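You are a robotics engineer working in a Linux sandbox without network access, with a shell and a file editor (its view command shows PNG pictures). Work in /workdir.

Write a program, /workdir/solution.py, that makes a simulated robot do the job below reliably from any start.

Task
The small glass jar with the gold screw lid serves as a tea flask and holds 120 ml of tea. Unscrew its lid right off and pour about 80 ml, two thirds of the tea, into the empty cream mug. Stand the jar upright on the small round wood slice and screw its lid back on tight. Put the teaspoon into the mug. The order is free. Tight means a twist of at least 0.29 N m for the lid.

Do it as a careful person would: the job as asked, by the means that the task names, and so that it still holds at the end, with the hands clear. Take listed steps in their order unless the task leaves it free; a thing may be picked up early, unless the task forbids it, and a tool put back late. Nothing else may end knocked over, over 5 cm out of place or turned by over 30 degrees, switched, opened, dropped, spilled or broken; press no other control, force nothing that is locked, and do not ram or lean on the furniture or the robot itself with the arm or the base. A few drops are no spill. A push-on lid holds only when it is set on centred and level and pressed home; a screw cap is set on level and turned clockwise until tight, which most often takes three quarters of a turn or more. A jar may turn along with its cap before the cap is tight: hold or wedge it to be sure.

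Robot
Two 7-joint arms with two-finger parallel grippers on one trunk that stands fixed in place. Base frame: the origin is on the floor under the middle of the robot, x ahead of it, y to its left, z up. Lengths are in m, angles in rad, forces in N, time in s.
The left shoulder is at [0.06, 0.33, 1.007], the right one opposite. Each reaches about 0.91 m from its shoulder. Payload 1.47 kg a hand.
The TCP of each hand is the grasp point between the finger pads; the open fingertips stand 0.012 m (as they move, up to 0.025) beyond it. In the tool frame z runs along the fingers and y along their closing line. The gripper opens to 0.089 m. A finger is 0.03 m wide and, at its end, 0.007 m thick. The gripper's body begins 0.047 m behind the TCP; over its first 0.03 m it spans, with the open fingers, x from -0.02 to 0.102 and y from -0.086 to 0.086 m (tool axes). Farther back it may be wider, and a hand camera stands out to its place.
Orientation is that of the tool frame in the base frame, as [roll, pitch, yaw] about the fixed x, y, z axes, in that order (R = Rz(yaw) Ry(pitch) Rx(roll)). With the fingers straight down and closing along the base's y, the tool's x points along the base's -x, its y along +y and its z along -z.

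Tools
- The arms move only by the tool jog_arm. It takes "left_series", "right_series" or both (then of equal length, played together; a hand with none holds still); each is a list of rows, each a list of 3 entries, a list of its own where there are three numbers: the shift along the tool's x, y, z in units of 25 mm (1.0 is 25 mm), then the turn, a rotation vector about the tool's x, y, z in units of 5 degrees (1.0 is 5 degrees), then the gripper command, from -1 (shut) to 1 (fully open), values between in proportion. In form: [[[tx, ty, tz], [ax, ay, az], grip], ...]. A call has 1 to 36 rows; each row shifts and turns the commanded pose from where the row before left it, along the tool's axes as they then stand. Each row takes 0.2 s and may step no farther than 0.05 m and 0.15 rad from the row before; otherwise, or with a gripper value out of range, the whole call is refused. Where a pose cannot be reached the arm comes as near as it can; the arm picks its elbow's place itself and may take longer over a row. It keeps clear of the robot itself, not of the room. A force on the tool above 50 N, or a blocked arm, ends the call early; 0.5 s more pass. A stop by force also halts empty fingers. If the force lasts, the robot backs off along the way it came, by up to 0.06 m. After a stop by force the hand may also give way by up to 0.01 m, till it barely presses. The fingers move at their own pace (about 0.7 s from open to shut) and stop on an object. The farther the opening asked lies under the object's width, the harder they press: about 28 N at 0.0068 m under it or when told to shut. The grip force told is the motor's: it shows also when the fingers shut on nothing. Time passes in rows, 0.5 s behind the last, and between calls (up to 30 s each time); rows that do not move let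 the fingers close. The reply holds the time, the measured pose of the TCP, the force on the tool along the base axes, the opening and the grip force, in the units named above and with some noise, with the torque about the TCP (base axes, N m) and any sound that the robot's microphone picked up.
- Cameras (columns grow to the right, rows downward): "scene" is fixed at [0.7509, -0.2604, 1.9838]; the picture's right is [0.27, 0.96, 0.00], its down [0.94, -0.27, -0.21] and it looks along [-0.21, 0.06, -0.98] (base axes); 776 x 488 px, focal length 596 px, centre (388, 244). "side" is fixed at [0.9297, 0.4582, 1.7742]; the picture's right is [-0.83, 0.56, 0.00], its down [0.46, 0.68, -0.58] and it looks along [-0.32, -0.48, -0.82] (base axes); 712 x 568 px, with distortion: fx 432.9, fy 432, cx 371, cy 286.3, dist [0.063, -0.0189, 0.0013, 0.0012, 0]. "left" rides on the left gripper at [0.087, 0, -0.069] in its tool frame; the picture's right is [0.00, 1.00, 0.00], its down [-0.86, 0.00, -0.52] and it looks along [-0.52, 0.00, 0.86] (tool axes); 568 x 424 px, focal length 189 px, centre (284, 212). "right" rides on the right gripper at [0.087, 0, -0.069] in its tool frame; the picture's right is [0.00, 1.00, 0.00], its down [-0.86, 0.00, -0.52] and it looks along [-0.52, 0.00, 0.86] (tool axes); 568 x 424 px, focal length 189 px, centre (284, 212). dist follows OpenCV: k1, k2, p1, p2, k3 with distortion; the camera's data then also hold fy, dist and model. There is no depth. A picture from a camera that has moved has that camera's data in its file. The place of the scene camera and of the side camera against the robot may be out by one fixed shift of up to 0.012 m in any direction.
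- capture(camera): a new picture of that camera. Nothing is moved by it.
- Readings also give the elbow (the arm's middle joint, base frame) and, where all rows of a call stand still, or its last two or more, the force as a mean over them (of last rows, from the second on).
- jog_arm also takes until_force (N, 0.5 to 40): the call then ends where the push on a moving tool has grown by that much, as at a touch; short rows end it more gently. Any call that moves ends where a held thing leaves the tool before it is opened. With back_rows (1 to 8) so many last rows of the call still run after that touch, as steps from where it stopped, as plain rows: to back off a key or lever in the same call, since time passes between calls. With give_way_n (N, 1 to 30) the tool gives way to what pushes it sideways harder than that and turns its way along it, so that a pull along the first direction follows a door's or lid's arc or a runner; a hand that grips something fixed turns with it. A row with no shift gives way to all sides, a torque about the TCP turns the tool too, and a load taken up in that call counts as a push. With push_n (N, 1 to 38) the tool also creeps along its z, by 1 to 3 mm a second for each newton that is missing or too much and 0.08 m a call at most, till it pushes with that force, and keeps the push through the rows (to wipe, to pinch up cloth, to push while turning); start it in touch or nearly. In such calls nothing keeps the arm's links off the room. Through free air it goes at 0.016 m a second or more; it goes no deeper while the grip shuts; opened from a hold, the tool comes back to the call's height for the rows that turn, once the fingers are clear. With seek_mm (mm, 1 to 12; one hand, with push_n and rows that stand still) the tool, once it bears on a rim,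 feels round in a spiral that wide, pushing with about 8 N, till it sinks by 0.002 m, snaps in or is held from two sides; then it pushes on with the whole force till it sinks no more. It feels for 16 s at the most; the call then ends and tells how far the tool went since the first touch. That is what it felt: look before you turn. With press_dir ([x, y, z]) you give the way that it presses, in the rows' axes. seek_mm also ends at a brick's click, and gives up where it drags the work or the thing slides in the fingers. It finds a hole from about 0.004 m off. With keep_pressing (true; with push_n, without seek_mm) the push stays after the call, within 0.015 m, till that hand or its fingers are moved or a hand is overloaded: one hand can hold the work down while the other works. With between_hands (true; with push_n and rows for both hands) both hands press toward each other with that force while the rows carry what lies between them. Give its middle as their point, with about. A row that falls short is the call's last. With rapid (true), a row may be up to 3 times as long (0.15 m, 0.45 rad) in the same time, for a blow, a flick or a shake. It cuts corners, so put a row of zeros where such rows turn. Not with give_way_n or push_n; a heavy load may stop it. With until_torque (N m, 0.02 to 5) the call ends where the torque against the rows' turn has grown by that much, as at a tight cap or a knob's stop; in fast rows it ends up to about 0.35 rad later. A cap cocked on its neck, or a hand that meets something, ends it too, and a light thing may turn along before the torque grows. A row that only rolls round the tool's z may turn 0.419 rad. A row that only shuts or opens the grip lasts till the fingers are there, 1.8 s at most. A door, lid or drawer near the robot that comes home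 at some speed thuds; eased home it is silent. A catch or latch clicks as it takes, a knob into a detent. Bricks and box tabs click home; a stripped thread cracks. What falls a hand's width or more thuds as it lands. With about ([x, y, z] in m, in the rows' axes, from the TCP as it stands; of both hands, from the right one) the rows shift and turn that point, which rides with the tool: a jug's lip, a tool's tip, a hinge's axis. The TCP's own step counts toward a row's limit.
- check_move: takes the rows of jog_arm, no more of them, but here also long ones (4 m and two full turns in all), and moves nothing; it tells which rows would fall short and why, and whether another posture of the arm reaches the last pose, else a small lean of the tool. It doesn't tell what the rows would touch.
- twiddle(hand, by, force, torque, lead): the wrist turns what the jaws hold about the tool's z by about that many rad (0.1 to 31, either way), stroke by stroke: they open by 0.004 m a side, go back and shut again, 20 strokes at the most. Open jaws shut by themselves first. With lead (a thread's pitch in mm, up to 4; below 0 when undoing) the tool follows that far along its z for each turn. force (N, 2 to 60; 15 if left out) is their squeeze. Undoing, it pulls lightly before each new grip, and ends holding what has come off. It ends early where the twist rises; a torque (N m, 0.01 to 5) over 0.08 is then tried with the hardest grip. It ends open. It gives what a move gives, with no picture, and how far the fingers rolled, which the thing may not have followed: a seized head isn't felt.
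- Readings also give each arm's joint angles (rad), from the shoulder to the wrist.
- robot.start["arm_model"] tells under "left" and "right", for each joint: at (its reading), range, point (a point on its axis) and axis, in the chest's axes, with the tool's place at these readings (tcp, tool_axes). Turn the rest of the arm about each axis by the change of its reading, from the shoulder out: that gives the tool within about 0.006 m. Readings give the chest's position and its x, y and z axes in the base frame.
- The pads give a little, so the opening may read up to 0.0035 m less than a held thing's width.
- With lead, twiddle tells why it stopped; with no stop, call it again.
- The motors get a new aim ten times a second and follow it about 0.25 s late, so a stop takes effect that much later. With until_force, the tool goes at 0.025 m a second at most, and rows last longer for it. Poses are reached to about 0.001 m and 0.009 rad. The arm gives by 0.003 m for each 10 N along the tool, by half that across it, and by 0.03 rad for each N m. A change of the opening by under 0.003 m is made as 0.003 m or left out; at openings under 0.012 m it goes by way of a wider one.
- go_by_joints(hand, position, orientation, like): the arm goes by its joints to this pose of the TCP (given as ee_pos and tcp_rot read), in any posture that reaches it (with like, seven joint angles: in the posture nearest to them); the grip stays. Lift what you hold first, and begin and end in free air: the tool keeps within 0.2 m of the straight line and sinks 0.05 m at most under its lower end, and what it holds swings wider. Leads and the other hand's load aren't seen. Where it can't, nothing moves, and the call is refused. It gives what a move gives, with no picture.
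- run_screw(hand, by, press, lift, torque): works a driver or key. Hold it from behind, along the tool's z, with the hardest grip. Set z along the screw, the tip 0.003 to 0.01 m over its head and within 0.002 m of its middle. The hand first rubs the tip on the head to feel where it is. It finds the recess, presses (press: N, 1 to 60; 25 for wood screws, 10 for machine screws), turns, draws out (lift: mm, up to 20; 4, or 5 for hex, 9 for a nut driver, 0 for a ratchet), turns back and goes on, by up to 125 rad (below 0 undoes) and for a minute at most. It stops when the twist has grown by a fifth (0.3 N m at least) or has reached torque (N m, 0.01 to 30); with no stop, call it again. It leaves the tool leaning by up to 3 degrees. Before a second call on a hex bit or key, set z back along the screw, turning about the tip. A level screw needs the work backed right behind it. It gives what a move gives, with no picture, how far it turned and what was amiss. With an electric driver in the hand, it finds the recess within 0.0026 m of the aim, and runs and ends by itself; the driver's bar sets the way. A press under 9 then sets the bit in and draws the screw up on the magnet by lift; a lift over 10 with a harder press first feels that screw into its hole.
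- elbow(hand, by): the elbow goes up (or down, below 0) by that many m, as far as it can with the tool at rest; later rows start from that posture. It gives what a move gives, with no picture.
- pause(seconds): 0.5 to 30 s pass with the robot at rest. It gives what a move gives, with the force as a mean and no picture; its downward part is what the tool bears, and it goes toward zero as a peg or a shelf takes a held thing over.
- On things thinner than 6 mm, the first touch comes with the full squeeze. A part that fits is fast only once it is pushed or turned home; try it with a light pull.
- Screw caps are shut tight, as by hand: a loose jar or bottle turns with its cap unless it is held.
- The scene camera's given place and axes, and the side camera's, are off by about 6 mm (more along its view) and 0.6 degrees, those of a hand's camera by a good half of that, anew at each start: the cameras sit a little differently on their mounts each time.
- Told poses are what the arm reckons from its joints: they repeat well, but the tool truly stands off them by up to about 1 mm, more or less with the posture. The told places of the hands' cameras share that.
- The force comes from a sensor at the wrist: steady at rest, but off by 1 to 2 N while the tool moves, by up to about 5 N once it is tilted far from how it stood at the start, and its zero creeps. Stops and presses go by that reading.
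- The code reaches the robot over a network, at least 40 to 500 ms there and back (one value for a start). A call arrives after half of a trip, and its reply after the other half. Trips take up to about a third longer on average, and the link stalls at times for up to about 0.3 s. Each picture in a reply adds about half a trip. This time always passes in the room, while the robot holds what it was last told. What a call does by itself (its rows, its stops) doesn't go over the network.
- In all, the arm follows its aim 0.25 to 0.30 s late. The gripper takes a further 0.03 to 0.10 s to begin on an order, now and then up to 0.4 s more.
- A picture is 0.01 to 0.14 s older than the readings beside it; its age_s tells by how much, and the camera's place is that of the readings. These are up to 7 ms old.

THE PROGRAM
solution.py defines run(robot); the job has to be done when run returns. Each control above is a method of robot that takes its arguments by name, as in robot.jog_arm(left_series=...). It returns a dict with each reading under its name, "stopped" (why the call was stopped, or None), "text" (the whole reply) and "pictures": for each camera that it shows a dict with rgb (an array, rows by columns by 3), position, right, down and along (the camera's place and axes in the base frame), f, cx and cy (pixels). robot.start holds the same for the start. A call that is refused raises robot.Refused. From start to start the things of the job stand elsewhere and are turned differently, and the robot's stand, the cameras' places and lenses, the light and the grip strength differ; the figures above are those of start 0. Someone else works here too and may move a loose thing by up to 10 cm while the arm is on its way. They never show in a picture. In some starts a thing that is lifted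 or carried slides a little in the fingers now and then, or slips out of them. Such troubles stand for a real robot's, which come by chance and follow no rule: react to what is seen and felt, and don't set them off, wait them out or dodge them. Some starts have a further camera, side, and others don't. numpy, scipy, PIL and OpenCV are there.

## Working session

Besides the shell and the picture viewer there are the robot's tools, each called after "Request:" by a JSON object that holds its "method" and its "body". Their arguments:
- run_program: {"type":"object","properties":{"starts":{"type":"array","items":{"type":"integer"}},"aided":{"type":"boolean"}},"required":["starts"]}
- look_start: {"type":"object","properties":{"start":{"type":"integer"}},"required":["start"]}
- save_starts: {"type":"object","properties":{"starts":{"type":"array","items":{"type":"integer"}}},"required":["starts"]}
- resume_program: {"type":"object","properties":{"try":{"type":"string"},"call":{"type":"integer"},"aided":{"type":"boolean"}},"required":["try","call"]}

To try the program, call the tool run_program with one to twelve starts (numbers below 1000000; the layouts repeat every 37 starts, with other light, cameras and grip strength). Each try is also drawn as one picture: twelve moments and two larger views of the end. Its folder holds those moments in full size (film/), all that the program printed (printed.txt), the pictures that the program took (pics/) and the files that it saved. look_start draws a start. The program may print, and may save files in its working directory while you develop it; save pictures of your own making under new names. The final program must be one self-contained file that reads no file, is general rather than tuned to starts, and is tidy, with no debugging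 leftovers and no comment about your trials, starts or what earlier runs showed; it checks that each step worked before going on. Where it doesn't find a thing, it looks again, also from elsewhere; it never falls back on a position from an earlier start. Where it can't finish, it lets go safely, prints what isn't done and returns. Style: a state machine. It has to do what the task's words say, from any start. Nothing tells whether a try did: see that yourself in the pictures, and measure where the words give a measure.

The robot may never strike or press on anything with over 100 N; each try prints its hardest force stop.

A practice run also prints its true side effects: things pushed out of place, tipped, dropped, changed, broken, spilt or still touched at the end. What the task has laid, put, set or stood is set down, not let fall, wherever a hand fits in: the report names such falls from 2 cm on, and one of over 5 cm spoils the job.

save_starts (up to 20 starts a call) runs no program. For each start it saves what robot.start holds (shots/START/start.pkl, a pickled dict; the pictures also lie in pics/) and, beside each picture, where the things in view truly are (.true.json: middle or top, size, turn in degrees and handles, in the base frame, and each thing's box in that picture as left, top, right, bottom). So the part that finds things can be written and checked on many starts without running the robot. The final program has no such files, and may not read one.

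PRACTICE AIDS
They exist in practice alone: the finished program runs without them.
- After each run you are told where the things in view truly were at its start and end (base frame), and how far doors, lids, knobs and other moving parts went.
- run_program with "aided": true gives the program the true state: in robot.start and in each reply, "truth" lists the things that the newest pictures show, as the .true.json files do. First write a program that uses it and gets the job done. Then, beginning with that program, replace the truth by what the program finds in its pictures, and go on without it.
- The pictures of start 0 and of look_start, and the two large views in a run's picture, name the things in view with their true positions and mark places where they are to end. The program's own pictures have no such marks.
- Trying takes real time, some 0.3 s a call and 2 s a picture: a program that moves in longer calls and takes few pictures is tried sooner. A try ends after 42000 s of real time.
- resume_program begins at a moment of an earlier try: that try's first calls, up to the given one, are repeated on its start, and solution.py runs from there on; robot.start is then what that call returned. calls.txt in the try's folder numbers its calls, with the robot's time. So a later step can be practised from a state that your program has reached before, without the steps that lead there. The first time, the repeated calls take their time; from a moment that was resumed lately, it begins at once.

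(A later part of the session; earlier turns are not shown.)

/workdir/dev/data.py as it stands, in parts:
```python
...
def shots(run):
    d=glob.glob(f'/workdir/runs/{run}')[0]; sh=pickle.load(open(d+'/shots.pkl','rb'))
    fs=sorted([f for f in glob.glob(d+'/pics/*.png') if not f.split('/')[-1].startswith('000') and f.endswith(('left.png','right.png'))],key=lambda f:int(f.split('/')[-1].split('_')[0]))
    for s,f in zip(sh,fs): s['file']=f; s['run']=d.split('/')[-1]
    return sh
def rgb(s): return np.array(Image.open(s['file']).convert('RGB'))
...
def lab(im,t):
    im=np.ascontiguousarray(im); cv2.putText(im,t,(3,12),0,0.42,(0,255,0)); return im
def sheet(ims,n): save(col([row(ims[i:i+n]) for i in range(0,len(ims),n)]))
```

Request:
{"method": "run_program", "body": {"starts": [10,19,34,28,68,58,49,88,36,27], "aided": true}}

```text
start 10: the program ran to its end; ended at 275 s after 124 calls; force stops 0; side effects: none; picture: runs/020_start10/film.png
truly, at the start (base frame, m): button jar middle [0.556, -0.267, 0.794], turned -1.0 degrees; mug middle [0.766, 0.09, 0.797], turned -66.0 degrees; birch slice middle [0.563, 0.116, 0.754], turned -46.0 degrees; teaspoon middle [0.655, 0.257, 0.757], turned -31.0 degrees; lid middle [0.556, -0.267, 0.834], turned -1.0 degrees
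truly, at the end (base frame, m): button jar middle [0.565, 0.116, 0.802], turned 32.0 degrees; mug middle [0.766, 0.09, 0.797], turned -66.0 degrees; birch slice middle [0.563, 0.116, 0.754], turned -46.0 degrees; teaspoon middle [0.777, 0.101, 0.819], turned 162.0 degrees; bead dish middle [0.655, -0.512, 0.77], turned -90.0 degrees; lid middle [0.565, 0.116, 0.842], turned 77.0 degrees; plywood plaque middle [0.78, 0.51, 0.752], turned -87.0 degrees; plywood gift tag middle [0.776, 0.615, 0.752], turned -109.0 degrees; glue brush middle [0.91, 0.43, 0.755], turned -4.0 degrees; plywood gift tag middle [0.788, 0.715, 0.752], turned -95.0 degrees
truly, parts that move: planner back cover turns from 0 (shut) to 190 (open) degrees: 184.8 at the start, 184.8 to 184.8 on the way, 184.8 at the end; planner front cover turns from -2 (shut) to 190 (open) degrees: 184.8 at the start, 184.8 to 184.8 on the way, 184.8 at the end

start 19: the program ran to its end; ended at 629 s after 411 calls; force stops 0; side effects: none; picture: runs/020_start19/film.png
truly, at the start (base frame, m): button jar middle [0.754, -0.412, 0.794], turned 135.0 degrees; mug middle [0.691, -0.059, 0.797], turned 156.0 degrees; birch slice middle [0.707, -0.234, 0.754], turned -1.0 degrees; teaspoon middle [0.648, 0.163, 0.757], turned 14.0 degrees
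truly, at the end (base frame, m): button jar middle [0.723, -0.274, 0.801], turned 136.0 degrees; mug middle [0.691, -0.059, 0.797], turned 156.0 degrees; birch slice middle [0.707, -0.234, 0.754], turned -1.0 degrees; teaspoon middle [0.727, -0.078, 0.822], turned 149.0 degrees; lid middle [0.731, -0.291, 0.836], turned -174.0 degrees; bead dish middle [0.705, -0.58, 0.77], turned -90.0 degrees
truly, parts that move: planner back cover turns from 0 (shut) to 190 (open) degrees: 184.8 at the start, 184.8 to 184.8 on the way, 184.8 at the end; planner front cover turns from -2 (shut) to 190 (open) degrees: 184.8 at the start, 184.8 to 184.8 on the way, 184.8 at the end; top left pedestal drawer slides from 0 (shut) to 393 (open) mm: 0 at the start, 0 to 0 on the way, 0 at the end

start 34: the program ran to its end; ended at 306 s after 175 calls; force stops 0; side effects: none; picture: runs/020_start34/film.png
truly, at the start (base frame, m): button jar middle [0.725, -0.349, 0.794], turned -21.0 degrees; mug middle [0.698, 0.073, 0.797], turned 144.0 degrees; birch slice middle [0.681, -0.073, 0.754], turned 14.0 degrees; teaspoon middle [0.783, 0.308, 0.757], turned 104.0 degrees
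truly, at the end (base frame, m): button jar middle [0.682, -0.074, 0.802], turned -9.0 degrees; mug middle [0.698, 0.073, 0.797], turned 144.0 degrees; birch slice middle [0.681, -0.073, 0.754], turned 14.0 degrees; teaspoon middle [0.727, 0.062, 0.817], turned 141.0 degrees; bead dish middle [0.646, -0.51, 0.77], turned -90.0 degrees; plywood plaque middle [0.83, 0.56, 0.752], turned -87.0 degrees; lid middle [0.682, -0.074, 0.842], turned 46.0 degrees; plywood gift tag middle [0.826, 0.665, 0.752], turned -109.0 degrees
truly, parts that move: planner back cover turns from 0 (shut) to 190 (open) degrees: 184.8 at the start, 184.8 to 184.8 on the way, 184.8 at the end; top right pedestal drawer slides from 0 (shut) to 393 (open) mm: 0 at the start, 0 to 0 on the way, 0 at the end; planner front cover turns from -2 (shut) to 190 (open) degrees: 184.8 at the start, 184.8 to 184.8 on the way, 184.8 at the end

start 28: the program ran to its end; ended at 327 s after 180 calls; force stops 0; side effects: none; picture: runs/020_start28/film.png
truly, at the start (base frame, m): button jar middle [0.708, -0.43, 0.794], turned -3.0 degrees; mug middle [0.73, 0.001, 0.797], turned 129.0 degrees; birch slice middle [0.656, -0.14, 0.754], turned 19.0 degrees; teaspoon middle [0.795, 0.18, 0.757], turned 148.0 degrees
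truly, at the end (base frame, m): button jar middle [0.658, -0.139, 0.802], turned 3.0 degrees; mug middle [0.73, 0.001, 0.797], turned 129.0 degrees; birch slice middle [0.656, -0.14, 0.754], turned 19.0 degrees; teaspoon middle [0.762, -0.014, 0.82], turned 178.0 degrees; bead dish middle [0.705, -0.573, 0.77], turned -90.0 degrees; lid middle [0.658, -0.139, 0.842], turned 46.0 degrees; plywood plaque middle [0.83, 0.56, 0.752], turned -87.0 degrees; plywood gift tag middle [0.826, 0.665, 0.752], turned -109.0 degrees
truly, parts that move: planner front cover turns from -2 (shut) to 190 (open) degrees: 184.8 at the start, 184.8 to 184.8 on the way, 184.8 at the end; planner back cover turns from 0 (shut) to 190 (open) degrees: 184.8 at the start, 184.8 to 184.8 on the way, 184.8 at the end; top left pedestal drawer slides from 0 (shut) to 393 (open) mm: 0 at the start, 0 to 0 on the way, 0 at the end

start 68: the program ran to its end; ended at 339 s after 150 calls; force stops 0; side effects: none; picture: runs/020_start68/film.png
truly, at the start (base frame, m): button jar middle [0.749, -0.077, 0.794], turned -139.0 degrees; mug middle [0.578, 0.159, 0.797], turned -116.0 degrees; birch slice middle [0.649, -0.14, 0.754], turned 108.0 degrees; teaspoon middle [0.709, 0.331, 0.757], turned 4.0 degrees; bead dish middle [0.58, -0.46, 0.77], turned -90.0 degrees
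truly, at the end (base frame, m): button jar middle [0.647, -0.14, 0.802], turned -131.0 degrees; mug middle [0.578, 0.159, 0.797], turned -116.0 degrees; birch slice middle [0.649, -0.14, 0.754], turned 108.0 degrees; teaspoon middle [0.604, 0.17, 0.819], turned 159.0 degrees; bead dish middle [0.58, -0.46, 0.77], turned -90.0 degrees; lid middle [0.647, -0.14, 0.842], turned -83.0 degrees; plywood plaque middle [0.78, 0.61, 0.752], turned -87.0 degrees; frosted pine cone middle [0.887, 0.307, 0.765], turned -90.0 degrees; frosted cone pick middle [0.895, 0.262, 0.773], turned -90.0 degrees; birch stick middle [0.876, 0.232, 0.757], turned -152.0 degrees
truly, parts that move: planner back cover turns from 0 (shut) to 190 (open) degrees: 184.8 at the start, 184.8 to 184.8 on the way, 184.8 at the end; planner front cover turns from -2 (shut) to 190 (open) degrees: 184.8 at the start, 184.8 to 184.8 on the way, 184.8 at the end

start 58: the program ran to its end; ended at 228 s after 128 calls; force stops 0; side effects: none; picture: runs/020_start58/film.png
truly, at the start (base frame, m): button jar middle [0.78, -0.324, 0.794], turned 148.0 degrees; mug middle [0.806, -0.039, 0.797], turned 92.0 degrees; birch slice middle [0.616, -0.395, 0.754], turned 50.0 degrees; teaspoon middle [0.66, 0.3, 0.757], turned -150.0 degrees
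truly, at the end (base frame, m): button jar middle [0.616, -0.396, 0.802], turned 149.0 degrees; mug middle [0.806, -0.039, 0.797], turned 92.0 degrees; birch slice middle [0.616, -0.395, 0.754], turned 50.0 degrees; teaspoon middle [0.823, -0.067, 0.819], turned 150.0 degrees; lid middle [0.616, -0.396, 0.842], turned -167.0 degrees; bead dish middle [0.705, -0.588, 0.77], turned -90.0 degrees; plywood plaque middle [0.83, 0.56, 0.752], turned -87.0 degrees
truly, parts that move: planner front cover turns from -2 (shut) to 190 (open) degrees: 184.8 at the start, 184.8 to 184.8 on the way, 184.8 at the end; planner back cover turns from 0 (shut) to 190 (open) degrees: 184.8 at the start, 184.8 to 184.8 on the way, 184.8 at the end

start 49: the program ran to its end; ended at 248 s after 119 calls; force stops 0; side effects: none; picture: runs/020_start49/film.png
truly, at the start (base frame, m): button jar middle [0.696, -0.368, 0.794], turned 137.0 degrees; mug middle [0.744, -0.057, 0.797], turned -171.0 degrees; birch slice middle [0.622, -0.04, 0.754], turned 108.0 degrees; teaspoon middle [0.748, 0.196, 0.757], turned -40.0 degrees; lid middle [0.696, -0.368, 0.834], turned 137.0 degrees
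truly, at the end (base frame, m): button jar middle [0.624, -0.04, 0.802], turned 172.0 degrees; mug middle [0.744, -0.057, 0.797], turned -171.0 degrees; birch slice middle [0.622, -0.04, 0.754], turned 108.0 degrees; teaspoon middle [0.774, -0.069, 0.819], turned 124.0 degrees; bead dish middle [0.705, -0.582, 0.77], turned -90.0 degrees; plywood plaque middle [0.83, 0.56, 0.752], turned -87.0 degrees; lid middle [0.624, -0.04, 0.842], turned -148.0 degrees; plywood gift tag middle [0.826, 0.665, 0.752], turned -109.0 degrees
truly, parts that move: planner front cover turns from -2 (shut) to 190 (open) degrees: 184.8 at the start, 184.8 to 184.8 on the way, 184.8 at the end; planner back cover turns from 0 (shut) to 190 (open) degrees: 184.8 at the start, 184.8 to 184.8 on the way, 184.8 at the end

start 88: the program ran to its end; ended at 332 s after 176 calls; force stops 0; side effects: none; picture: runs/020_start88/film.png
truly, at the start (base frame, m): button jar middle [0.624, -0.436, 0.794], turned -136.0 degrees; mug middle [0.763, -0.037, 0.797], turned 95.0 degrees; birch slice middle [0.757, -0.152, 0.754], turned 151.0 degrees; teaspoon middle [0.749, 0.33, 0.757], turned -52.0 degrees; lid middle [0.624, -0.436, 0.834], turned -136.0 degrees
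truly, at the end (base frame, m): button jar middle [0.758, -0.151, 0.802], turned -103.0 degrees; mug middle [0.763, -0.037, 0.797], turned 95.0 degrees; birch slice middle [0.757, -0.152, 0.754], turned 151.0 degrees; teaspoon middle [0.782, -0.063, 0.82], turned 143.0 degrees; bead dish middle [0.705, -0.6, 0.77], turned -90.0 degrees; lid middle [0.758, -0.151, 0.842], turned -65.0 degrees; plywood plaque middle [0.83, 0.56, 0.752], turned -87.0 degrees; plywood gift tag middle [0.826, 0.665, 0.752], turned -109.0 degrees
truly, parts that move: planner front cover turns from -2 (shut) to 190 (open) degrees: 184.8 at the start, 184.8 to 184.8 on the way, 184.8 at the end; planner back cover turns from 0 (shut) to 190 (open) degrees: 184.8 at the start, 184.8 to 184.8 on the way, 184.8 at the end

start 36: the program ran to its end; ended at 300 s after 153 calls; force stops 0; side effects: none; picture: runs/020_start36/film.png
truly, at the start (base frame, m): button jar middle [0.737, -0.13, 0.794], turned -91.0 degrees; mug middle [0.717, 0.154, 0.797], turned 151.0 degrees; birch slice middle [0.748, 0.006, 0.754], turned 16.0 degrees; teaspoon middle [0.687, 0.503, 0.757], turned 12.0 degrees
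truly, at the end (base frame, m): button jar middle [0.748, 0.001, 0.802], turned -89.0 degrees; mug middle [0.717, 0.154, 0.797], turned 151.0 degrees; birch slice middle [0.748, 0.006, 0.754], turned 16.0 degrees; teaspoon middle [0.748, 0.14, 0.818], turned 163.0 degrees; bead dish middle [0.705, -0.42, 0.77], turned -90.0 degrees; plywood plaque middle [0.83, 0.56, 0.752], turned -87.0 degrees; plywood gift tag middle [0.826, 0.665, 0.752], turned -109.0 degrees
truly, parts that move: planner front cover turns from -2 (shut) to 190 (open) degrees: 184.8 at the start, 184.8 to 184.8 on the way, 184.8 at the end; planner back cover turns from 0 (shut) to 190 (open) degrees: 184.8 at the start, 184.8 to 184.8 on the way, 184.8 at the end; top left pedestal drawer slides from 0 (shut) to 393 (open) mm: 0 at the start, 0 to 0 on the way, 0 at the end; second left pedestal drawer slides from 0 (shut) to 393 (open) mm: 0 at the start, 0 to 0 on the way, 0 at the end

start 27: the program ran to its end; ended at 255 s after 120 calls; force stops 0; side effects: none; picture: runs/020_start27/film.png
truly, at the start (base frame, m): button jar middle [0.637, -0.344, 0.794], turned 149.0 degrees; mug middle [0.734, 0.01, 0.797], turned 133.0 degrees; birch slice middle [0.77, -0.246, 0.754], turned 21.0 degrees; teaspoon middle [0.695, 0.406, 0.757], turned 100.0 degrees
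truly, at the end (base frame, m): button jar middle [0.77, -0.243, 0.802], turned 144.0 degrees; mug middle [0.734, 0.01, 0.797], turned 133.0 degrees; birch slice middle [0.77, -0.246, 0.754], turned 21.0 degrees; teaspoon middle [0.762, -0.012, 0.819], turned 155.0 degrees; bead dish middle [0.705, -0.549, 0.77], turned -90.0 degrees; lid middle [0.77, -0.243, 0.842], turned -165.0 degrees; plywood plaque middle [0.83, 0.56, 0.752], turned -87.0 degrees; plywood gift tag middle [0.826, 0.665, 0.752], turned -109.0 degrees
truly, parts that move: planner front cover turns from -2 (shut) to 190 (open) degrees: 184.8 at the start, 184.8 to 184.8 on the way, 184.8 at the end; planner back cover turns from 0 (shut) to 190 (open) degrees: 184.8 at the start, 184.8 to 184.8 on the way, 184.8 at the end; top left pedestal drawer slides from 0 (shut) to 393 (open) mm: 0 at the start, 0 to 0 on the way, 0 at the end
```

```bash
cd /workdir; cat > dev/brief.sh <<'E'
#!/bin/sh
for d in /workdir/runs/$1*; do echo "$(basename $d | sed 's/.*start//'): $(cat $d/log.txt $d/printed.txt 2>/dev/null | grep -v -E '^[0-9]+ |SIGHT' | sed -E "s/The mug holds about ([0-9]+) ml of the jar's ([0-9]+) ml./\1\/\2ml/; s/The lid is on with a twist of (.*) N m./\1Nm/; s/Trouble in //; s/The job is done./DONE/" | cut -c1-160 | uniq -c | sed -E 's/^ *1 //; s/^ *([0-9]+) /\1x /' | tr '\n' '|') $(grep -o -E '(lay_spoon_down|pass_jar_on|fetch_lid|let_go|seek_mm)' $d/log.txt 2>/dev/null | uniq | tr '\n' ' ')"; done
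E
dev/brief.sh 020; cat > dev/lg.sh <<'E'
#!/bin/sh
# lg.sh RUN pattern
grep -E "$2" /workdir/runs/$1/log.txt | sed -E 's/ q \[[^]]*\]//; s/STOP stopped in (row [0-9]+) \([a-z]+ hand\):(.{25}).*/\1\2/; s/ T \[[^]]*\]//; s/^([0-9]+) \[[0-9]+\]/\1/; s/button //; s/, /,/g' | cut -c1-${3:-180}
E
chmod +x dev/*.sh; dev/lg.sh 020_start19 'take_jar|stand_jar|SIGHT survey jar' | sed 's/teaspoon.*//' | head -30
```

```text
10: 73/129ml|79/129ml|0.54Nm|DONE| seek_mm 
19: 67/129ml|78/129ml|0.52Nm|2x stand_jar: the jar has moved|4x take_jar: the slice has not been found|Not done: standing the jar on the wood slice.| seek_mm 
27: 83/120ml|0.51Nm|DONE| 
28: 77/129ml|80/129ml|0.53Nm|stand_jar: the jar has moved|DONE| 
34: 76/128ml|79/128ml|0.48Nm|2x take_spoon: the spoon has slipped out of the left hand|DONE| 
36: 73/129ml|80/129ml|0.54Nm|take_spoon: the left hand has missed the spoon|DONE| 
49: 83/120ml|0.54Nm|DONE| 
58: 75/130ml|79/130ml|0.54Nm|DONE| 
68: 74/122ml|83/122ml|0.50Nm|take_spoon: the left hand has missed the spoon|DONE| 
88: 75/129ml|81/129ml|0.52Nm|2x take_spoon: the spoon has slipped out of the left hand|DONE| 
   SIGHT survey jar fit 0.75 [0.754,-0.411] err [0.0,0.7]
23 34.5 take_jar go_ r 0  [0.7528,-0.4101,0.9895] [-3.142,-0.176,-0.119] F [-0.2,-0.1,0.4] w 0.0888 0.1 
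24 LOOK take_jar right jar [0.754,-0.412,0.794] t0 y135.0 lid [0.754,-0.412,0.834] t0 y135.0 
   SIGHT take_jar jar fit 0.91 [0.754,-0.411] err [0.0,0.7]
25 37.1 take_jar jog r 5  [0.751,-0.4113,0.8789] [-3.141,-0.174,-0.112] F [-0.1,0.1,0.2] w 0.0888 0.1 
26 LOOK take_jar right jar [0.754,-0.412,0.794] t0 y135.0 lid [0.754,-0.412,0.834] t0 y135.0 
   SIGHT take_jar jar fit 0.72 [0.754,-0.412] err [0.0,-0.0]
27 38.5 take_jar jog r 1  [0.751,-0.4112,0.8789] [-3.141,-0.174,-0.11] F [0.0,0.1,0.2] w 0.0761 0.1 
28 40.5 take_jar jog r 7 {'until_force': 6} [0.7518,-0.4122,0.8499] [3.141,-0.174,-0.119] F [0.0,0.2,0.3] w 0.0761 0.0 
29 42.0 take_jar jog r 1  [0.7516,-0.4124,0.8497] [-3.14,-0.174,-0.119] F [-0.1,0.3,0.2] w 0.0576 28.1 
30 44.7 take_jar jog r 10  [0.7521,-0.4119,0.9883] [3.141,-0.173,-0.12] F [-0.4,0.0,-2.7] w 0.0576 27.4 
106 192.7 stand_jar jog r 5  [0.6105,-0.2464,0.9875] [-3.138,0.0,0.155] F [0.2,0.7,-0.3] w 0.0576 28.3 
107 LOOK stand_jar right jar [0.608,-0.246,0.935] t0 y154.0 lid [0.608,-0.247,0.975] t0 y-156.0 
   SIGHT stand_jar slice fit 0.92 [0.708,-0.233] err [1.0,0.7]
108 195.4 stand_jar jog r 9  [0.708,-0.2339,0.8794] [3.14,0.002,0.147] F [0.2,0.4,0.2] w 0.0576 26.7 
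109 197.0 stand_jar jog r 1  [0.7069,-0.234,0.8806] [3.14,0.004,0.147] F [0.2,0.5,-0.1] w 0.0576 28.0 
110 LOOK stand_jar right jar [0.705,-0.234,0.828] t0 y153.0 lid [0.705,-0.234,0.868] t0 y-157.0 
   SIGHT stand_jar slice fit 0.54 [0.718,-0.069] err [11.3,165.3]
111 201.0 stand_jar jog r 23 {'until_force': 4} [0.7088,-0.2341,0.8546] [3.14,0.002,0.147] F [0.1,0.6,-0.2] w 0.0576 27.4 row 16 the force on the tool ch
112 202.9 stand_jar jog r 1  [0.7086,-0.2343,0.8542] [3.138,0.0,0.147] F [0.2,-0.1,0.7] w 0.0756 0.7 
113 204.7 stand_jar jog r 6  [0.7069,-0.2335,0.9858] [-3.14,-0.002,0.155] F [-0.1,0.4,-0.2] w 0.0756 0.1 
114 205.7 stand_jar jog r 1  [0.707,-0.2337,0.9862] [-3.14,-0.002,0.155] F [0.0,0.6,-0.1] w 0.0883 0.0 
115 207.9 stand_jar go_ r 0  [0.6238,-0.2454,0.9599] [3.14,-0.522,0.152] F [0.0,0.9,0.7] w 0.0883 0.0 
116 LOOK stand_jar right jar [0.708,-0.248,0.802] t0 y153.0 lid [0.708,-0.248,0.842] t0 y-157.0 
117 210.3 stand_jar go_ r 0  [0.56,-0.42,1.0] [-3.136,-0.609,-0.004] F [0.0,0.5,0.6] w 0.0883 0.1 
   SIGHT stand_jar jar fit 0.88 [0.707,-0.248] err [-0.7,-0.0]
Trouble in stand_jar: the jar has moved
   SIGHT survey jar fit 0.59 [0.711,-0.249] err [2.7,-1.4]
   SIGHT survey jar fit 0.88 [0.711,-0.248] err [3.4,-0.1]
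161 273.6 take_jar go_ r 0  [0.7119,-0.2483,0.9948] [3.14,0.0,0.475] F [-0.3,1.0,-0.2] w 0.0883 0.1 
```

```bash
cd /workdir; dev/lg.sh 020_start19 'take_jar|stand_jar|SIGHT survey (jar|slice)' | sed 's/teaspoon.*//' | sed -n '31,70p'; dev/lg.sh 020_start28 'stand_jar' | sed 's/teaspoon.*//' | sed -n '4,15p'; python3 - <<'E'
exec(open('/workdir/dev/data.py').read())
ims=[]
S=[s for s in shots('020_start19') if s['state']=='stand_jar']
for s in S: ims.append(lab(rgb(s)[20:400,80:490],'%s %d'%(s['run'],s['n'])))
sheet(ims,3)
E
```

```text
   SIGHT survey slice fit 0.58 [0.99,0.609] err [283.0,844.3]
   SIGHT survey slice fit 0.50 [0.994,0.605] err [287.0,839.6]
   SIGHT survey slice fit 0.50 [0.994,0.605] err [286.7,840.3]
   SIGHT survey slice fit 0.42 [0.994,0.604] err [287.4,839.0]
161 273.6 take_jar go_ r 0  [0.7119,-0.2483,0.9948] [3.14,0.0,0.475] F [-0.3,1.0,-0.2] w 0.0883 0.1 
162 LOOK take_jar right jar [0.708,-0.248,0.802] t0 y153.0 lid [0.708,-0.248,0.842] t0 y-157.0 
   SIGHT take_jar jar fit 0.64 [0.708,-0.248] err [0.0,0.5]
163 275.5 take_jar jog r 5  [0.7078,-0.2476,0.8857] [3.14,-0.002,0.475] F [0.0,0.7,-0.1] w 0.0883 0.0 
164 LOOK take_jar right jar [0.708,-0.248,0.802] t0 y153.0 lid [0.708,-0.248,0.842] t0 y-157.0 
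   SIGHT take_jar jar fit 0.63 [0.708,-0.249] err [0.0,-0.9]
165 276.7 take_jar jog r 1  [0.7078,-0.2476,0.8849] [3.14,-0.002,0.475] F [0.2,0.8,-0.2] w 0.0756 0.1 
166 278.8 take_jar jog r 7 {'until_force': 6} [0.7081,-0.2489,0.8554] [-3.135,0.002,0.473] F [-0.2,1.0,0.2] w 0.0756 0.1 
167 280.6 take_jar jog r 1  [0.7079,-0.2489,0.8551] [-3.135,0.002,0.473] F [-0.2,0.9,0.1] w 0.0571 27.5 
168 283.2 take_jar jog r 10  [0.7077,-0.248,0.9947] [3.142,0.004,0.473] F [0.1,0.8,-2.0] w 0.0571 28.1 
169 285.1 stand_jar jog r 5  [0.5895,-0.2515,0.9866] [-3.141,-0.005,0.148] F [-0.2,0.6,-1.6] w 0.0571 27.6 
170 LOOK stand_jar right jar [0.59,-0.252,0.933] t1 y134.0 lid [0.59,-0.251,0.973] t1 y-176.0 
   SIGHT stand_jar slice fit 0.90 [0.708,-0.234] err [1.0,1.0]
171 288.1 stand_jar jog r 10  [0.708,-0.2341,0.8797] [3.138,-0.002,0.15] F [-0.7,0.4,-2.0] w 0.0571 27.3 
172 LOOK stand_jar right jar [0.708,-0.234,0.827] t1 y134.0 lid [0.708,-0.234,0.867] t1 y-176.0 
   SIGHT stand_jar slice fit 0.53 [0.711,-0.078] err [3.7,157.2]
173 292.2 stand_jar jog r 23 {'until_force': 4} [0.7083,-0.2339,0.8551] [3.136,0.002,0.15] F [0.0,0.5,0.2] w 0.0571 28.2 row 16 the force on the tool ch
174 293.2 stand_jar jog r 1  [0.7082,-0.234,0.8546] [3.138,0.002,0.15] F [0.0,0.8,-1.4] w 0.0761 0.0 
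175 295.1 stand_jar jog r 6  [0.7074,-0.2341,0.9871] [-3.14,0.0,0.148] F [0.0,0.6,-0.7] w 0.0761 0.0 
176 296.1 stand_jar jog r 1  [0.7077,-0.234,0.988] [-3.14,-0.002,0.15] F [-0.2,0.7,-0.2] w 0.0888 0.1 
177 298.3 stand_jar go_ r 0  [0.6241,-0.2468,0.9606] [3.142,-0.524,0.147] F [0.1,1.0,0.5] w 0.0888 0.0 
178 LOOK stand_jar right jar [0.723,-0.274,0.801] t28 y136.0 lid [0.731,-0.291,0.836] t28 y-174.0 
179 300.7 stand_jar go_ r 0  [0.5605,-0.4196,0.9997] [-3.142,-0.61,-0.004] F [0.0,0.5,0.7] w 0.0888 0.1 
   SIGHT stand_jar jar fit 0.76 [0.726,-0.285] err [3.0,-11.3]
Trouble in stand_jar: the jar has moved
   SIGHT survey jar fit 0.52 [0.729,-0.287] err [6.3,-12.7]
   SIGHT survey jar fit 0.84 [0.729,-0.288] err [6.3,-14.0]
   SIGHT survey slice fit 0.56 [0.99,0.609] err [283.0,843.3]
   SIGHT survey slice fit 0.46 [0.995,0.605] err [287.7,838.6]
   SIGHT survey slice fit 0.51 [0.707,-0.231] err [0.3,2.7]
   SIGHT survey slice fit 0.60 [0.708,-0.233] err [1.0,1.4]
Trouble in take_jar: the slice has not been found
   SIGHT survey jar fit 0.55 [0.729,-0.286] err [6.3,-12.0]
   SIGHT survey jar fit 0.82 [0.731,-0.289] err [7.6,-15.3]
   SIGHT survey slice fit 0.56 [0.709,-0.232] err [1.7,2.0]
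   SIGHT survey slice fit 0.57 [0.707,-0.233] err [0.3,1.3]
98 188.3 stand_jar jog r 9  [0.655,-0.1394,0.8802] [-3.138,-0.003,0.311] F [-0.1,0.1,0.1] w 0.0568 27.3 
99 LOOK stand_jar right jar [0.656,-0.14,0.827] t0 y23.0 lid [0.656,-0.14,0.868] t0 y66.0 
   SIGHT stand_jar slice fit 0.35 [0.74,-0.027] err [84.0,113.1]
100 192.5 stand_jar jog r 23 {'until_force': 4} [0.6549,-0.1387,0.8547] [-3.138,-0.002,0.311] F [0.3,-0.2,0.0] w 0.0568 28.1 row 16 the force on the tool ch
101 193.7 stand_jar jog r 1  [0.6551,-0.1389,0.8549] [-3.138,-0.002,0.311] F [0.1,-0.5,-0.1] w 0.076 0.4 
102 195.6 stand_jar jog r 6  [0.6542,-0.1392,0.9863] [3.14,0.004,0.312] F [0.0,0.1,-0.4] w 0.076 0.1 
103 196.7 stand_jar jog r 1  [0.6544,-0.1391,0.987] [3.14,0.002,0.312] F [-0.1,0.0,-0.3] w 0.0888 0.0 
104 198.9 stand_jar go_ r 0  [0.5737,-0.1653,0.9601] [3.142,-0.523,0.314] F [0.1,0.0,0.3] w 0.0888 0.1 
105 LOOK stand_jar right jar [0.662,-0.154,0.802] t0 y21.0 lid [0.662,-0.154,0.842] t0 y65.0 
106 201.4 stand_jar go_ r 0  [0.5609,-0.4193,1.0001] [-3.14,-0.613,0.002] F [0.0,-0.1,0.1] w 0.0888 0.0 
   SIGHT stand_jar jar fit 0.85 [0.659,-0.153] err [-2.7,1.3]
Trouble in stand_jar: the jar has moved
```

View /tmp/m.png

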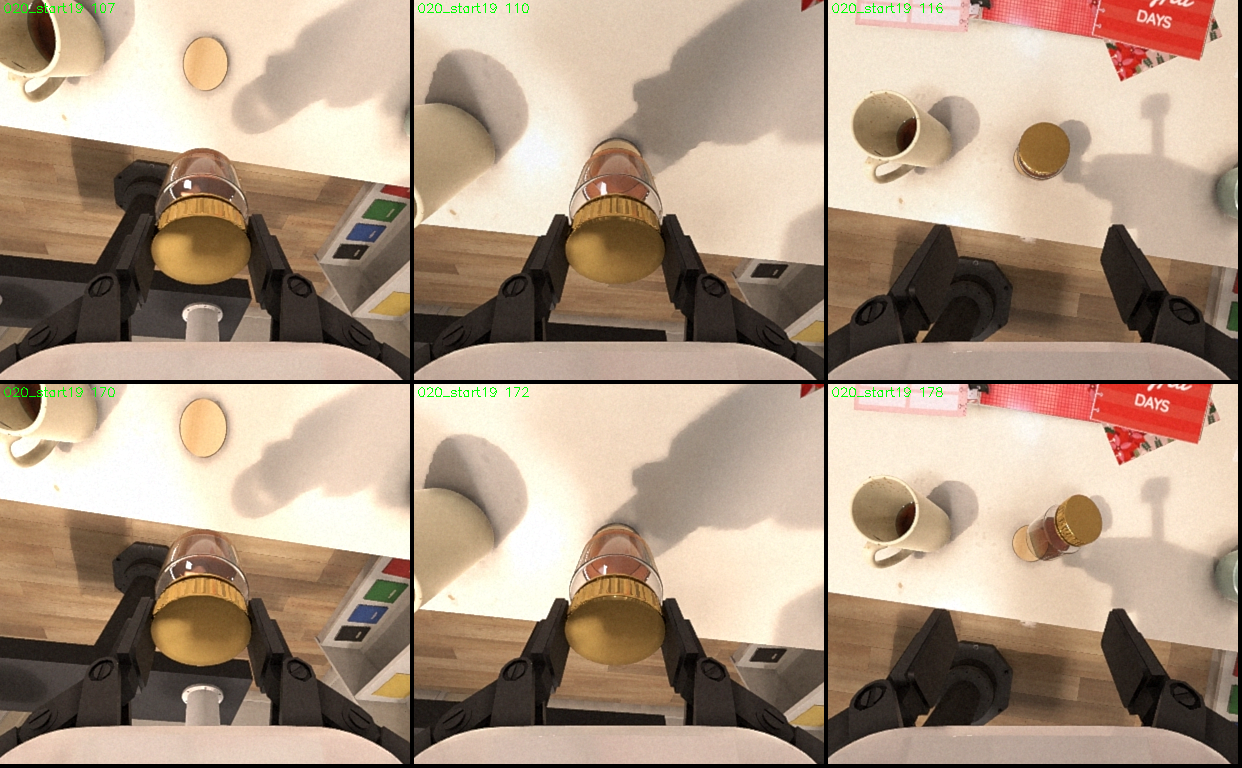

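```bash
cd /workdir && ls && wc -l src/* && cat src/a_head.py src/b_view.py src/c_find.py
```

```text
build.sh
dev
mont.py
pics
runs
shots
solution.py
src
start0
summ.py
summ2.py
  144 src/a_head.py
   69 src/b_view.py
  152 src/c_find.py
  133 src/d_jar.py
  150 src/e_arm.py
  719 src/f_job.py
 1367 total
"""Serve tea from a screw-top jar: open it, pour, close it, stand it on the wood slice, add the spoon.

One hand (the lid hand) lifts the jar by its lid and passes it to the other (the
pour hand), which holds the glass while the lid is turned and does the pouring.
Everything is found with the two hand cameras. Job is the state machine.
"""
import itertools
from collections import Counter, namedtuple

import cv2
import numpy as np
from scipy.spatial.transform import Rotation

HANDS = ("left", "right")
UP = np.array([0.0, 0.0, 1.0])

# Sizes in m. The heights of a thing count from its foot.
DESK = 0.75
JAR_RADIUS, JAR_INNER_RADIUS, JAR_FLOOR = 0.0335, 0.0315, 0.002
COLLAR_RADIUS, COLLAR_HALF, COLLAR_HEIGHT = 0.0283, 0.0015, 0.072
MOUTH_RADIUS, MOUTH_HALF, MOUTH_HEIGHT, NECK_INNER_RADIUS = 0.025, 0.0007, 0.088, 0.0232
LID_RADIUS, LID_HEIGHT, LID_TOP = 0.029, 0.015, 0.091
MUG_RADIUS, MUG_INNER_RADIUS, MUG_FLOOR, MUG_HEIGHT = 0.039, 0.035, 0.0065, 0.095
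SLICE_RADIUS, SLICE_HEIGHT = 0.030, 0.008
SPOON_TIP = np.array([0.07, 0, 0.011])  # from the desk under its middle, x toward the bowl
FULL_OPENING, FINGER_HALF_WIDTH = 0.089, 0.015


class Trouble(Exception):
    """A step did not work out."""


# ---------------------------------------------------------------- geometry

class Pose(namedtuple("Pose", "place axes")):
    def moved(self, shift):
        return Pose(self.place + shift, self.axes)

    def raised_to(self, z):
        return Pose(at_height(self.place, z), self.axes)

    def points(self, local):
        return self.place + np.asarray(local) @ self.axes.T

    def inverse(self):
        return Pose(-self.axes.T @ self.place, self.axes.T)

    def __matmul__(self, other):
        return Pose(self.points(other.place), self.axes @ other.axes)

    def way_to(self, other):
        """Shift and rotation vector, in base axes, that lead to another pose."""
        return other.place - self.place, Rotation.from_matrix(other.axes @ self.axes.T).as_rotvec()


def unit(vector):
    return np.asarray(vector, float) / np.linalg.norm(vector)


def turn(axis, degrees):
    return Rotation.from_rotvec(np.radians(degrees) * np.asarray(axis, float)).as_matrix()


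def toward(heading):
    """Level unit vector(s) for heading(s) in degrees."""
    angle = np.radians(heading)
    return np.stack([np.cos(angle), np.sin(angle), 0 * angle], -1)


def wrapped(degrees):
    return (degrees + 180) % 360 - 180


def heading_of(vector):
    return np.degrees(np.arctan2(vector[1], vector[0]))


def gap(a, b):
    """Level distance between points."""
    return np.linalg.norm((np.asarray(a) - b)[..., :2], axis=-1)


def at_height(point, z):
    return np.array([point[0], point[1], z])


def tool_axes(heading, lean=0.0):
    """Fingers down, then leaned to point along heading, with the camera on the far or upper side."""
    ahead = toward(heading)
    side = np.cross(ahead, UP)
    return turn(side, lean) @ np.column_stack([ahead, side, -UP])


def finger_reach(opening):
    """How far the fingertips stand beyond the TCP."""
    return np.interp(opening, [0, 0.03, 0.058, 0.075, FULL_OPENING], [0.0245, 0.025, 0.022, 0.018, 0.012])


def hand_points(opening):
    """Points that outline the gripper and its camera, in tool axes."""
    tip, pad, knuckle = finger_reach(opening), opening / 2, 0.06 + 0.3 * opening
    points = [grid(np.linspace(-0.04, 0.04, 5), np.linspace(-0.05, 0.05, 5), [-0.055, -0.1]).reshape(-1, 3),
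              grid([-0.058, 0.06, 0.085, 0.112], [-0.025, 0, 0.025], [-0.065, -0.1]).reshape(-1, 3)]
    depths = [-0.05, tip - 0.048, tip - 0.036, tip - 0.012, tip]
    for z in np.linspace(-0.05, tip, 14):
        half_width = np.interp(z, depths, [0.02, 0.02, 0.016, 0.016, 0.015])
        outer = np.interp(z, depths, [knuckle, pad + 0.032, pad + 0.015, pad + 0.012, pad + 0.007])
        across = np.linspace(pad, outer, 5)
        points.append(grid([-half_width, 0, half_width], np.r_[across, -across], [z]).reshape(-1, 3))
    return np.vstack(points)


def clearance(points, foot, radius, height, hollow=0.0):
    """Least distance from points to an upright cylinder or tube that stands on the desk."""
    distance = gap(points, foot)
    aside = np.maximum(distance - radius, hollow - distance)
    return np.hypot(np.maximum(aside, 0), np.maximum(points[..., 2] - DESK - height, 0)).min()


def steps_along(start, poses, step, step_angle):
    """Poses in even steps on straight lines through the given ones."""
    for pose in poses:
        shift, rotation = start.way_to(pose)
        count = int(max(np.linalg.norm(shift) / step, np.linalg.norm(rotation) / step_angle)) + 1
        for share in np.arange(1, count + 1) / count:
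            yield Pose(start.place + share * shift, Rotation.from_rotvec(share * rotation).as_matrix() @ start.axes)
        start = pose


def grid(*ranges):
    return np.stack(np.meshgrid(*ranges, indexing="ij"), -1)


def maximise(score, start, span, steps, rounds):
    """Coarse-to-fine grid search. score takes rows of parameters and the present grid step."""
    best, span = np.asarray(start, float), np.asarray(span, float)
    for count in [steps] + [5] * rounds:
        trials = best + grid(*[np.linspace(-1, 1, count)] * len(best)).reshape(-1, len(best)) * span
        span = span * 2 / (count - 1)
        values = score(trials, span[0])
        best = trials[np.argmax(values)]
    return best, values.max()


# ---------------------------------------------------------------- pictures

class View:
    """A hand camera picture as log brightness, redness and yellowness relative to the bare desk, and glare."""

    def __init__(self, picture, tool, opening, mount):
        self.tool, self.place = tool, tool.points(mount)
        self.axes = np.column_stack([picture["right"], picture["down"], picture["along"]])
        self.focal, self.centre = picture["f"], np.array([picture["cx"], picture["cy"]]) - 0.5
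        rgb = cv2.GaussianBlur(np.asarray(picture["rgb"], np.float32), (0, 0), 0.6)
        red, green, blue = np.moveaxis(np.log(rgb + 12), -1, 0)
        self.image = np.dstack([(red + green + blue) / 3, red - green, green - blue, rgb[..., 1] > 240])
        self.clear = np.ones(rgb.shape[:2], np.float32)
        self.hide(grid([-0.1, 0.042], [-0.09, 0.09], [-0.047]))
        for side in (-1, 1):
            across = side * (opening / 2 + np.array([-0.002, 0.012]))
            self.hide(grid([-0.017, 0.017], across, finger_reach(opening) + np.array([-0.04, 0.001])))
            self.hide(grid([-0.017, 0.02], [across.mean(), side * 0.09], [-0.047, finger_reach(opening) - 0.035]))
        self.image[..., :3] -= self.desk_colour(rgb)

    def desk_colour(self, rgb):
        """The commonest tint among the bright, even parts of the picture."""
        light = self.image[..., 0]
        even = (np.abs(light - cv2.blur(light, (9, 9))) < 0.02) & (self.clear > 0)
        level = np.percentile(light[even], 80)
        bright = even & (light > level - 0.35)
        unclipped = bright & (rgb.max(-1) < 250)
        pixels = self.image[unclipped if unclipped.sum() > 0.15 * bright.sum() else bright]
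        return np.float32([level, *np.median(pixels[:, 1:3], axis=0)])

    def hide(self, tool_points):
        """Mark what lies behind a convex part of the hand or its load as not seen."""
        corners = self.pixels(self.tool.points(tool_points.reshape(-1, 3)))
        cv2.fillConvexPoly(self.clear, cv2.convexHull(corners.round().astype(np.int32)), 0)

    def pixels(self, points):
        local = (points - self.place) @ self.axes
        return self.centre + self.focal * local[..., :2] / np.maximum(local[..., 2:], 0.005)

    def sample(self, points, image=None):
        image = self.image if image is None else image
        where = self.pixels(points).astype(np.float32).reshape(len(points), -1, 2)
        values = cv2.remap(image, where, None, cv2.INTER_LINEAR)
        return values.reshape(points.shape[:-1] + image.shape[2:])

    def sees(self, points):
        return self.sample(points, self.clear) > 0.99


def mount_error(views):
    """Shift of a hand camera on its mount (tool axes), from the outline of the wide open fingers."""
    edges = [([-0.010, 0.0446, 0.0108], [0.012, 0.0446, 0.0108], [0, -1, 0]),
             ([-0.014, 0.0446, -0.024], [-0.014, 0.0446, 0.007], [0, -1, 0]),
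             ([0.0152, 0.0465, 0.0104], [0.0152, 0.0500, 0.0104], [0.7, 0, 0.7]),
             ([0.016, 0.0515, -0.022], [0.016, 0.0515, 0.006], [0, 1, 0])]
    outline = np.vstack([np.linspace(a, b, 10) * [1, side, 1] for a, b, _ in edges for side in (-1, 1)])
    outward = np.vstack([np.tile(out, (10, 1)) * [1, side, 1] for _, _, out in edges for side in (-1, 1)])

    def contrast(shifts, step):
        total = 0
        for view in views:
            outer, inner = (view.sample(view.tool.points(outline + way * outward - shifts[:, None]))[..., 0]
                            for way in max(step, 0.0005) * np.array([1, -1]))
            total = total + np.tanh(3 * (np.exp(outer) - np.exp(inner))).mean(1)
        return total

    return maximise(contrast, [0, 0, 0], [0.009] * 3, 13, 4)[0]


# ---------------------------------------------------------------- finding things on the desk

Top = namedtuple("Top", "radius height yellowness")
ROUND_TOPS = {"jar": Top(0.0285, LID_TOP, (0.30, 0.75)), "lid": Top(0.0285, LID_HEIGHT, (0.30, 0.75)),
              "slice": Top(0.0285, SLICE_HEIGHT, (0.14, 0.28)), "mug": Top(0.036, MUG_HEIGHT, (0.08, 0.25))}
WORK_CENTRE, WORK_HALF = np.array([0.72, 0.0, DESK]), np.array([0.24, 0.64])
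LIKELY_FIT, IN_MUG_FIT = 0.37, 0.47
SURE_FIT = {"jar": 0.56, "lid": 0.62, "slice": 0.72, "mug": 0.62, "spoon": 0.62}
Sighting = namedtuple("Sighting", "fit place heading")


def patch(centre, half, step, z=0.0):
    """Level grid of points round centre."""
    reach = [np.arange(-int(h / step), int(h / step) + 1) * step for h in np.broadcast_to(half, 2)]
    return grid(centre[0] + reach[0], centre[1] + reach[1], [z])[:, :, 0]


def spread(values, kernel):
    """Weighted sum of a map under a kernel, at every place."""
    return cv2.filter2D(np.float32(values), -1, np.float32(kernel), borderType=cv2.BORDER_CONSTANT)


def ramp(values, low, high):
    return np.clip((values - low) / (high - low), 0, 1)


def within(values, limits):
    return ramp(np.minimum(values - limits[0], limits[1] - values), -0.05, 0)


def blend(views, points, features):
    """Maps of features over a level grid, merged from the views with the nearest counting most, and what is seen."""
    total, weights = 0, 0
    for view in views:
        weight = cv2.erode(np.float32(view.sees(points)), np.ones((3, 3)))
        weight = weight * (0.3 / np.linalg.norm(points - view.place, axis=-1)) ** 6
        total, weights = total + weight * np.array(features(view.sample(points))), weights + weight
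    return (*(total / (weights + 1e-9)), weights > 0)


def edge_field(layers, step):
    """Squared slopes as complex numbers; their angle is twice that of the edge's normal."""
    slope_x, slope_y = np.gradient(layers, step, axis=(0, 1))
    return ((slope_x + 1j * slope_y) ** 2).sum(-1)


def narrow_peaks(values, width):
    """By how much the parts narrower than width (in cells) rise above their surroundings."""
    return cv2.morphologyEx(values, cv2.MORPH_TOPHAT, cv2.getStructuringElement(cv2.MORPH_ELLIPSE, (int(width) | 1,) * 2))


def peak(fit, feet, heading=0.0):
    index = np.unravel_index(np.argmax(fit), fit.shape)
    return Sighting(fit[index], feet[index], heading)


def match_round(views, top, centre, half, step):
    """How well (0 to 1) and where a round top of the right size and tint fits the views best."""
    def features(image):
        edges = edge_field(image[..., :3] * [1, 2, 3], step)
        tinted = within(image[..., 1], (-0.1, 0.3)) * within(image[..., 2], top.yellowness)
        return edges / (np.abs(edges) + 12 ** 2), np.maximum(tinted, image[..., 3])

    points = patch(centre, np.add(half, top.radius + 0.005), step, centre[2] + top.height)
    edges, tinted, seen = blend(views, points, features)
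    offsets = patch([0, 0], top.radius + 0.005, step) @ [1, 1j, 0]
    band = np.exp(-((np.abs(offsets) - top.radius) / max(step, 0.0015)) ** 2)
    fit = 0
    for order in (1, 2):
        found = np.abs(edges) * np.exp(order * 1j * np.angle(edges))
        wanted = band * np.exp(order * 2j * np.angle(offsets))
        fit = fit + (spread(found.real, wanted.real) + spread(found.imag, wanted.imag)) / 2
    fit /= np.maximum(spread(seen, band), 0.55 * band.sum())
    inside = np.abs(np.abs(offsets) - top.radius + 0.007) < 0.004
    fit *= ramp(spread(tinted.real, inside) / (spread(seen, inside) + 0.1), 0.15, 0.5)
    return peak(fit, points - UP * top.height)


def match_spoon(views, centre, half, step, headings):
    """How well, where and at which heading (toward the bowl) bright metal has the teaspoon's shape."""
    def features(image):
        light = image[..., 0]
        grey = 1 - ramp(np.abs(image[..., 1:3]).sum(-1), 0.18, 0.28)
        glint = narrow_peaks(light, 0.008 / step)
        broad, thin = (np.maximum(glint, narrow_peaks(-light, width / step)) for width in (0.04, 0.016))
        busy = np.max([1 - grey, ramp(broad, 0.2, 0.5), ramp(thin, 0.06, 0.2), ramp(-light, 0.6, 0.9)], axis=0)
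        return grey * ramp(broad, 0.1, 0.35), grey * ramp(thin, 0.04, 0.18), busy

    points = patch(centre, np.add(half, 0.09), step, DESK)
    broad, thin, busy, seen = blend(views, points + UP * 0.009, features)
    offsets = patch([0, 0], 0.09, step)
    sightings = []
    for heading in headings:
        along, across = offsets @ toward(heading), np.abs(offsets @ toward(heading + 90))
        off_bowl = (np.hypot((along - 0.048) / 0.022, across / 0.0145) - 1) * 0.0145
        off_handle = np.maximum(across - 0.003 + 0.02 * along, np.abs(along + 0.023) - 0.047)
        flank = (np.abs(np.minimum(off_bowl, off_handle) - 0.01) < 0.004) * np.where(along < 0.025, 3, 1)
        bowl, handle, clutter = (spread(values, part) / part.sum() for values, part in
                                 ((broad, off_bowl < 0), (thin, off_handle < 0), (busy + 0.5 * ~seen, flank)))
        sightings.append(peak(np.sqrt(np.maximum(bowl * handle, 0)) - clutter, points, heading))
    return max(sightings, key=lambda sighting: sighting.fit)


def sight(views, name, centre=WORK_CENTRE, half=WORK_HALF):
    """The best match for a thing within half of centre: first roughly, then finely."""
    if name == "spoon":
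        rough = match_spoon(views, centre, half, 0.002, np.arange(0, 360, 6))
        fine = match_spoon(views, rough.place, 0.004, 0.001, rough.heading + np.arange(-6, 7, 1.5))
    else:
        rough = match_round(views, ROUND_TOPS[name], centre, half, 0.002)
        fine = match_round(views, ROUND_TOPS[name], rough.place, 0.004, 0.0007)
    return fine._replace(fit=rough.fit)


def handle_heading(views, mug):
    """Direction in which a narrow cream bar stands off the mug."""
    headings = np.arange(0, 360, 5)
    bars = mug + UP * (MUG_HEIGHT - 0.015) + toward(headings)[:, None] * np.linspace(0.046, 0.068, 8)[:, None]
    aside = toward(headings + 90)[:, None] * 0.013
    score = 0
    for view in views:
        middle, left, right = (view.sample(bars + way * aside)[..., 2] for way in (0, 1, -1))
        seen = view.sees(bars + aside) & view.sees(bars - aside)
        score = score + (seen * np.tanh(15 * (middle - np.maximum(left, right))).clip(0)).sum(1)
    return headings[np.argmax(score)]


def spoon_in_mug(view, mug):
    """How clearly (0 to 1) a thin bar slants out of the mug across its rim."""
    heading, aside, out = np.moveaxis(grid(np.arange(0, 360, 3), np.arange(-0.012, 0.013, 0.003),
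                                           np.linspace(-0.006, 0.052, 24)).reshape(-1, 24, 3), -1, 0)
    across = toward(heading + 90)
    bars = mug + out[..., None] * (toward(heading) + 1.8 * UP) + aside[..., None] * across + UP * 0.034
    middle, left, right = (view.sample(bars + way * across)[..., :3] * [1, 2, 2] for way in (0, 0.007, -0.007))
    contrast = np.maximum(middle - np.maximum(left, right), np.minimum(left, right) - middle).max(-1)
    return ramp(contrast, 0.08, 0.25).mean(1).max()


def bare_desk(views):
    """Points on the desk, and how far from each the desk is seen to be bare."""
    def features(image):
        light = image[..., 0]
        rough = np.abs(light - cv2.GaussianBlur(light, (0, 0), 1.5)) > 0.15
        return [rough | (np.abs(image[..., 1:3]).sum(-1) > 0.17) | (light < -1.2)]

    step = 0.005
    points = patch(WORK_CENTRE, WORK_HALF, step, DESK)
    covered, seen = blend(views, points, features)
    free = np.pad(seen & (covered < 0.5), 1).astype(np.uint8)
    return points.reshape(-1, 3), step * cv2.distanceTransform(free, cv2.DIST_L2, 5)[1:-1, 1:-1].ravel()
```

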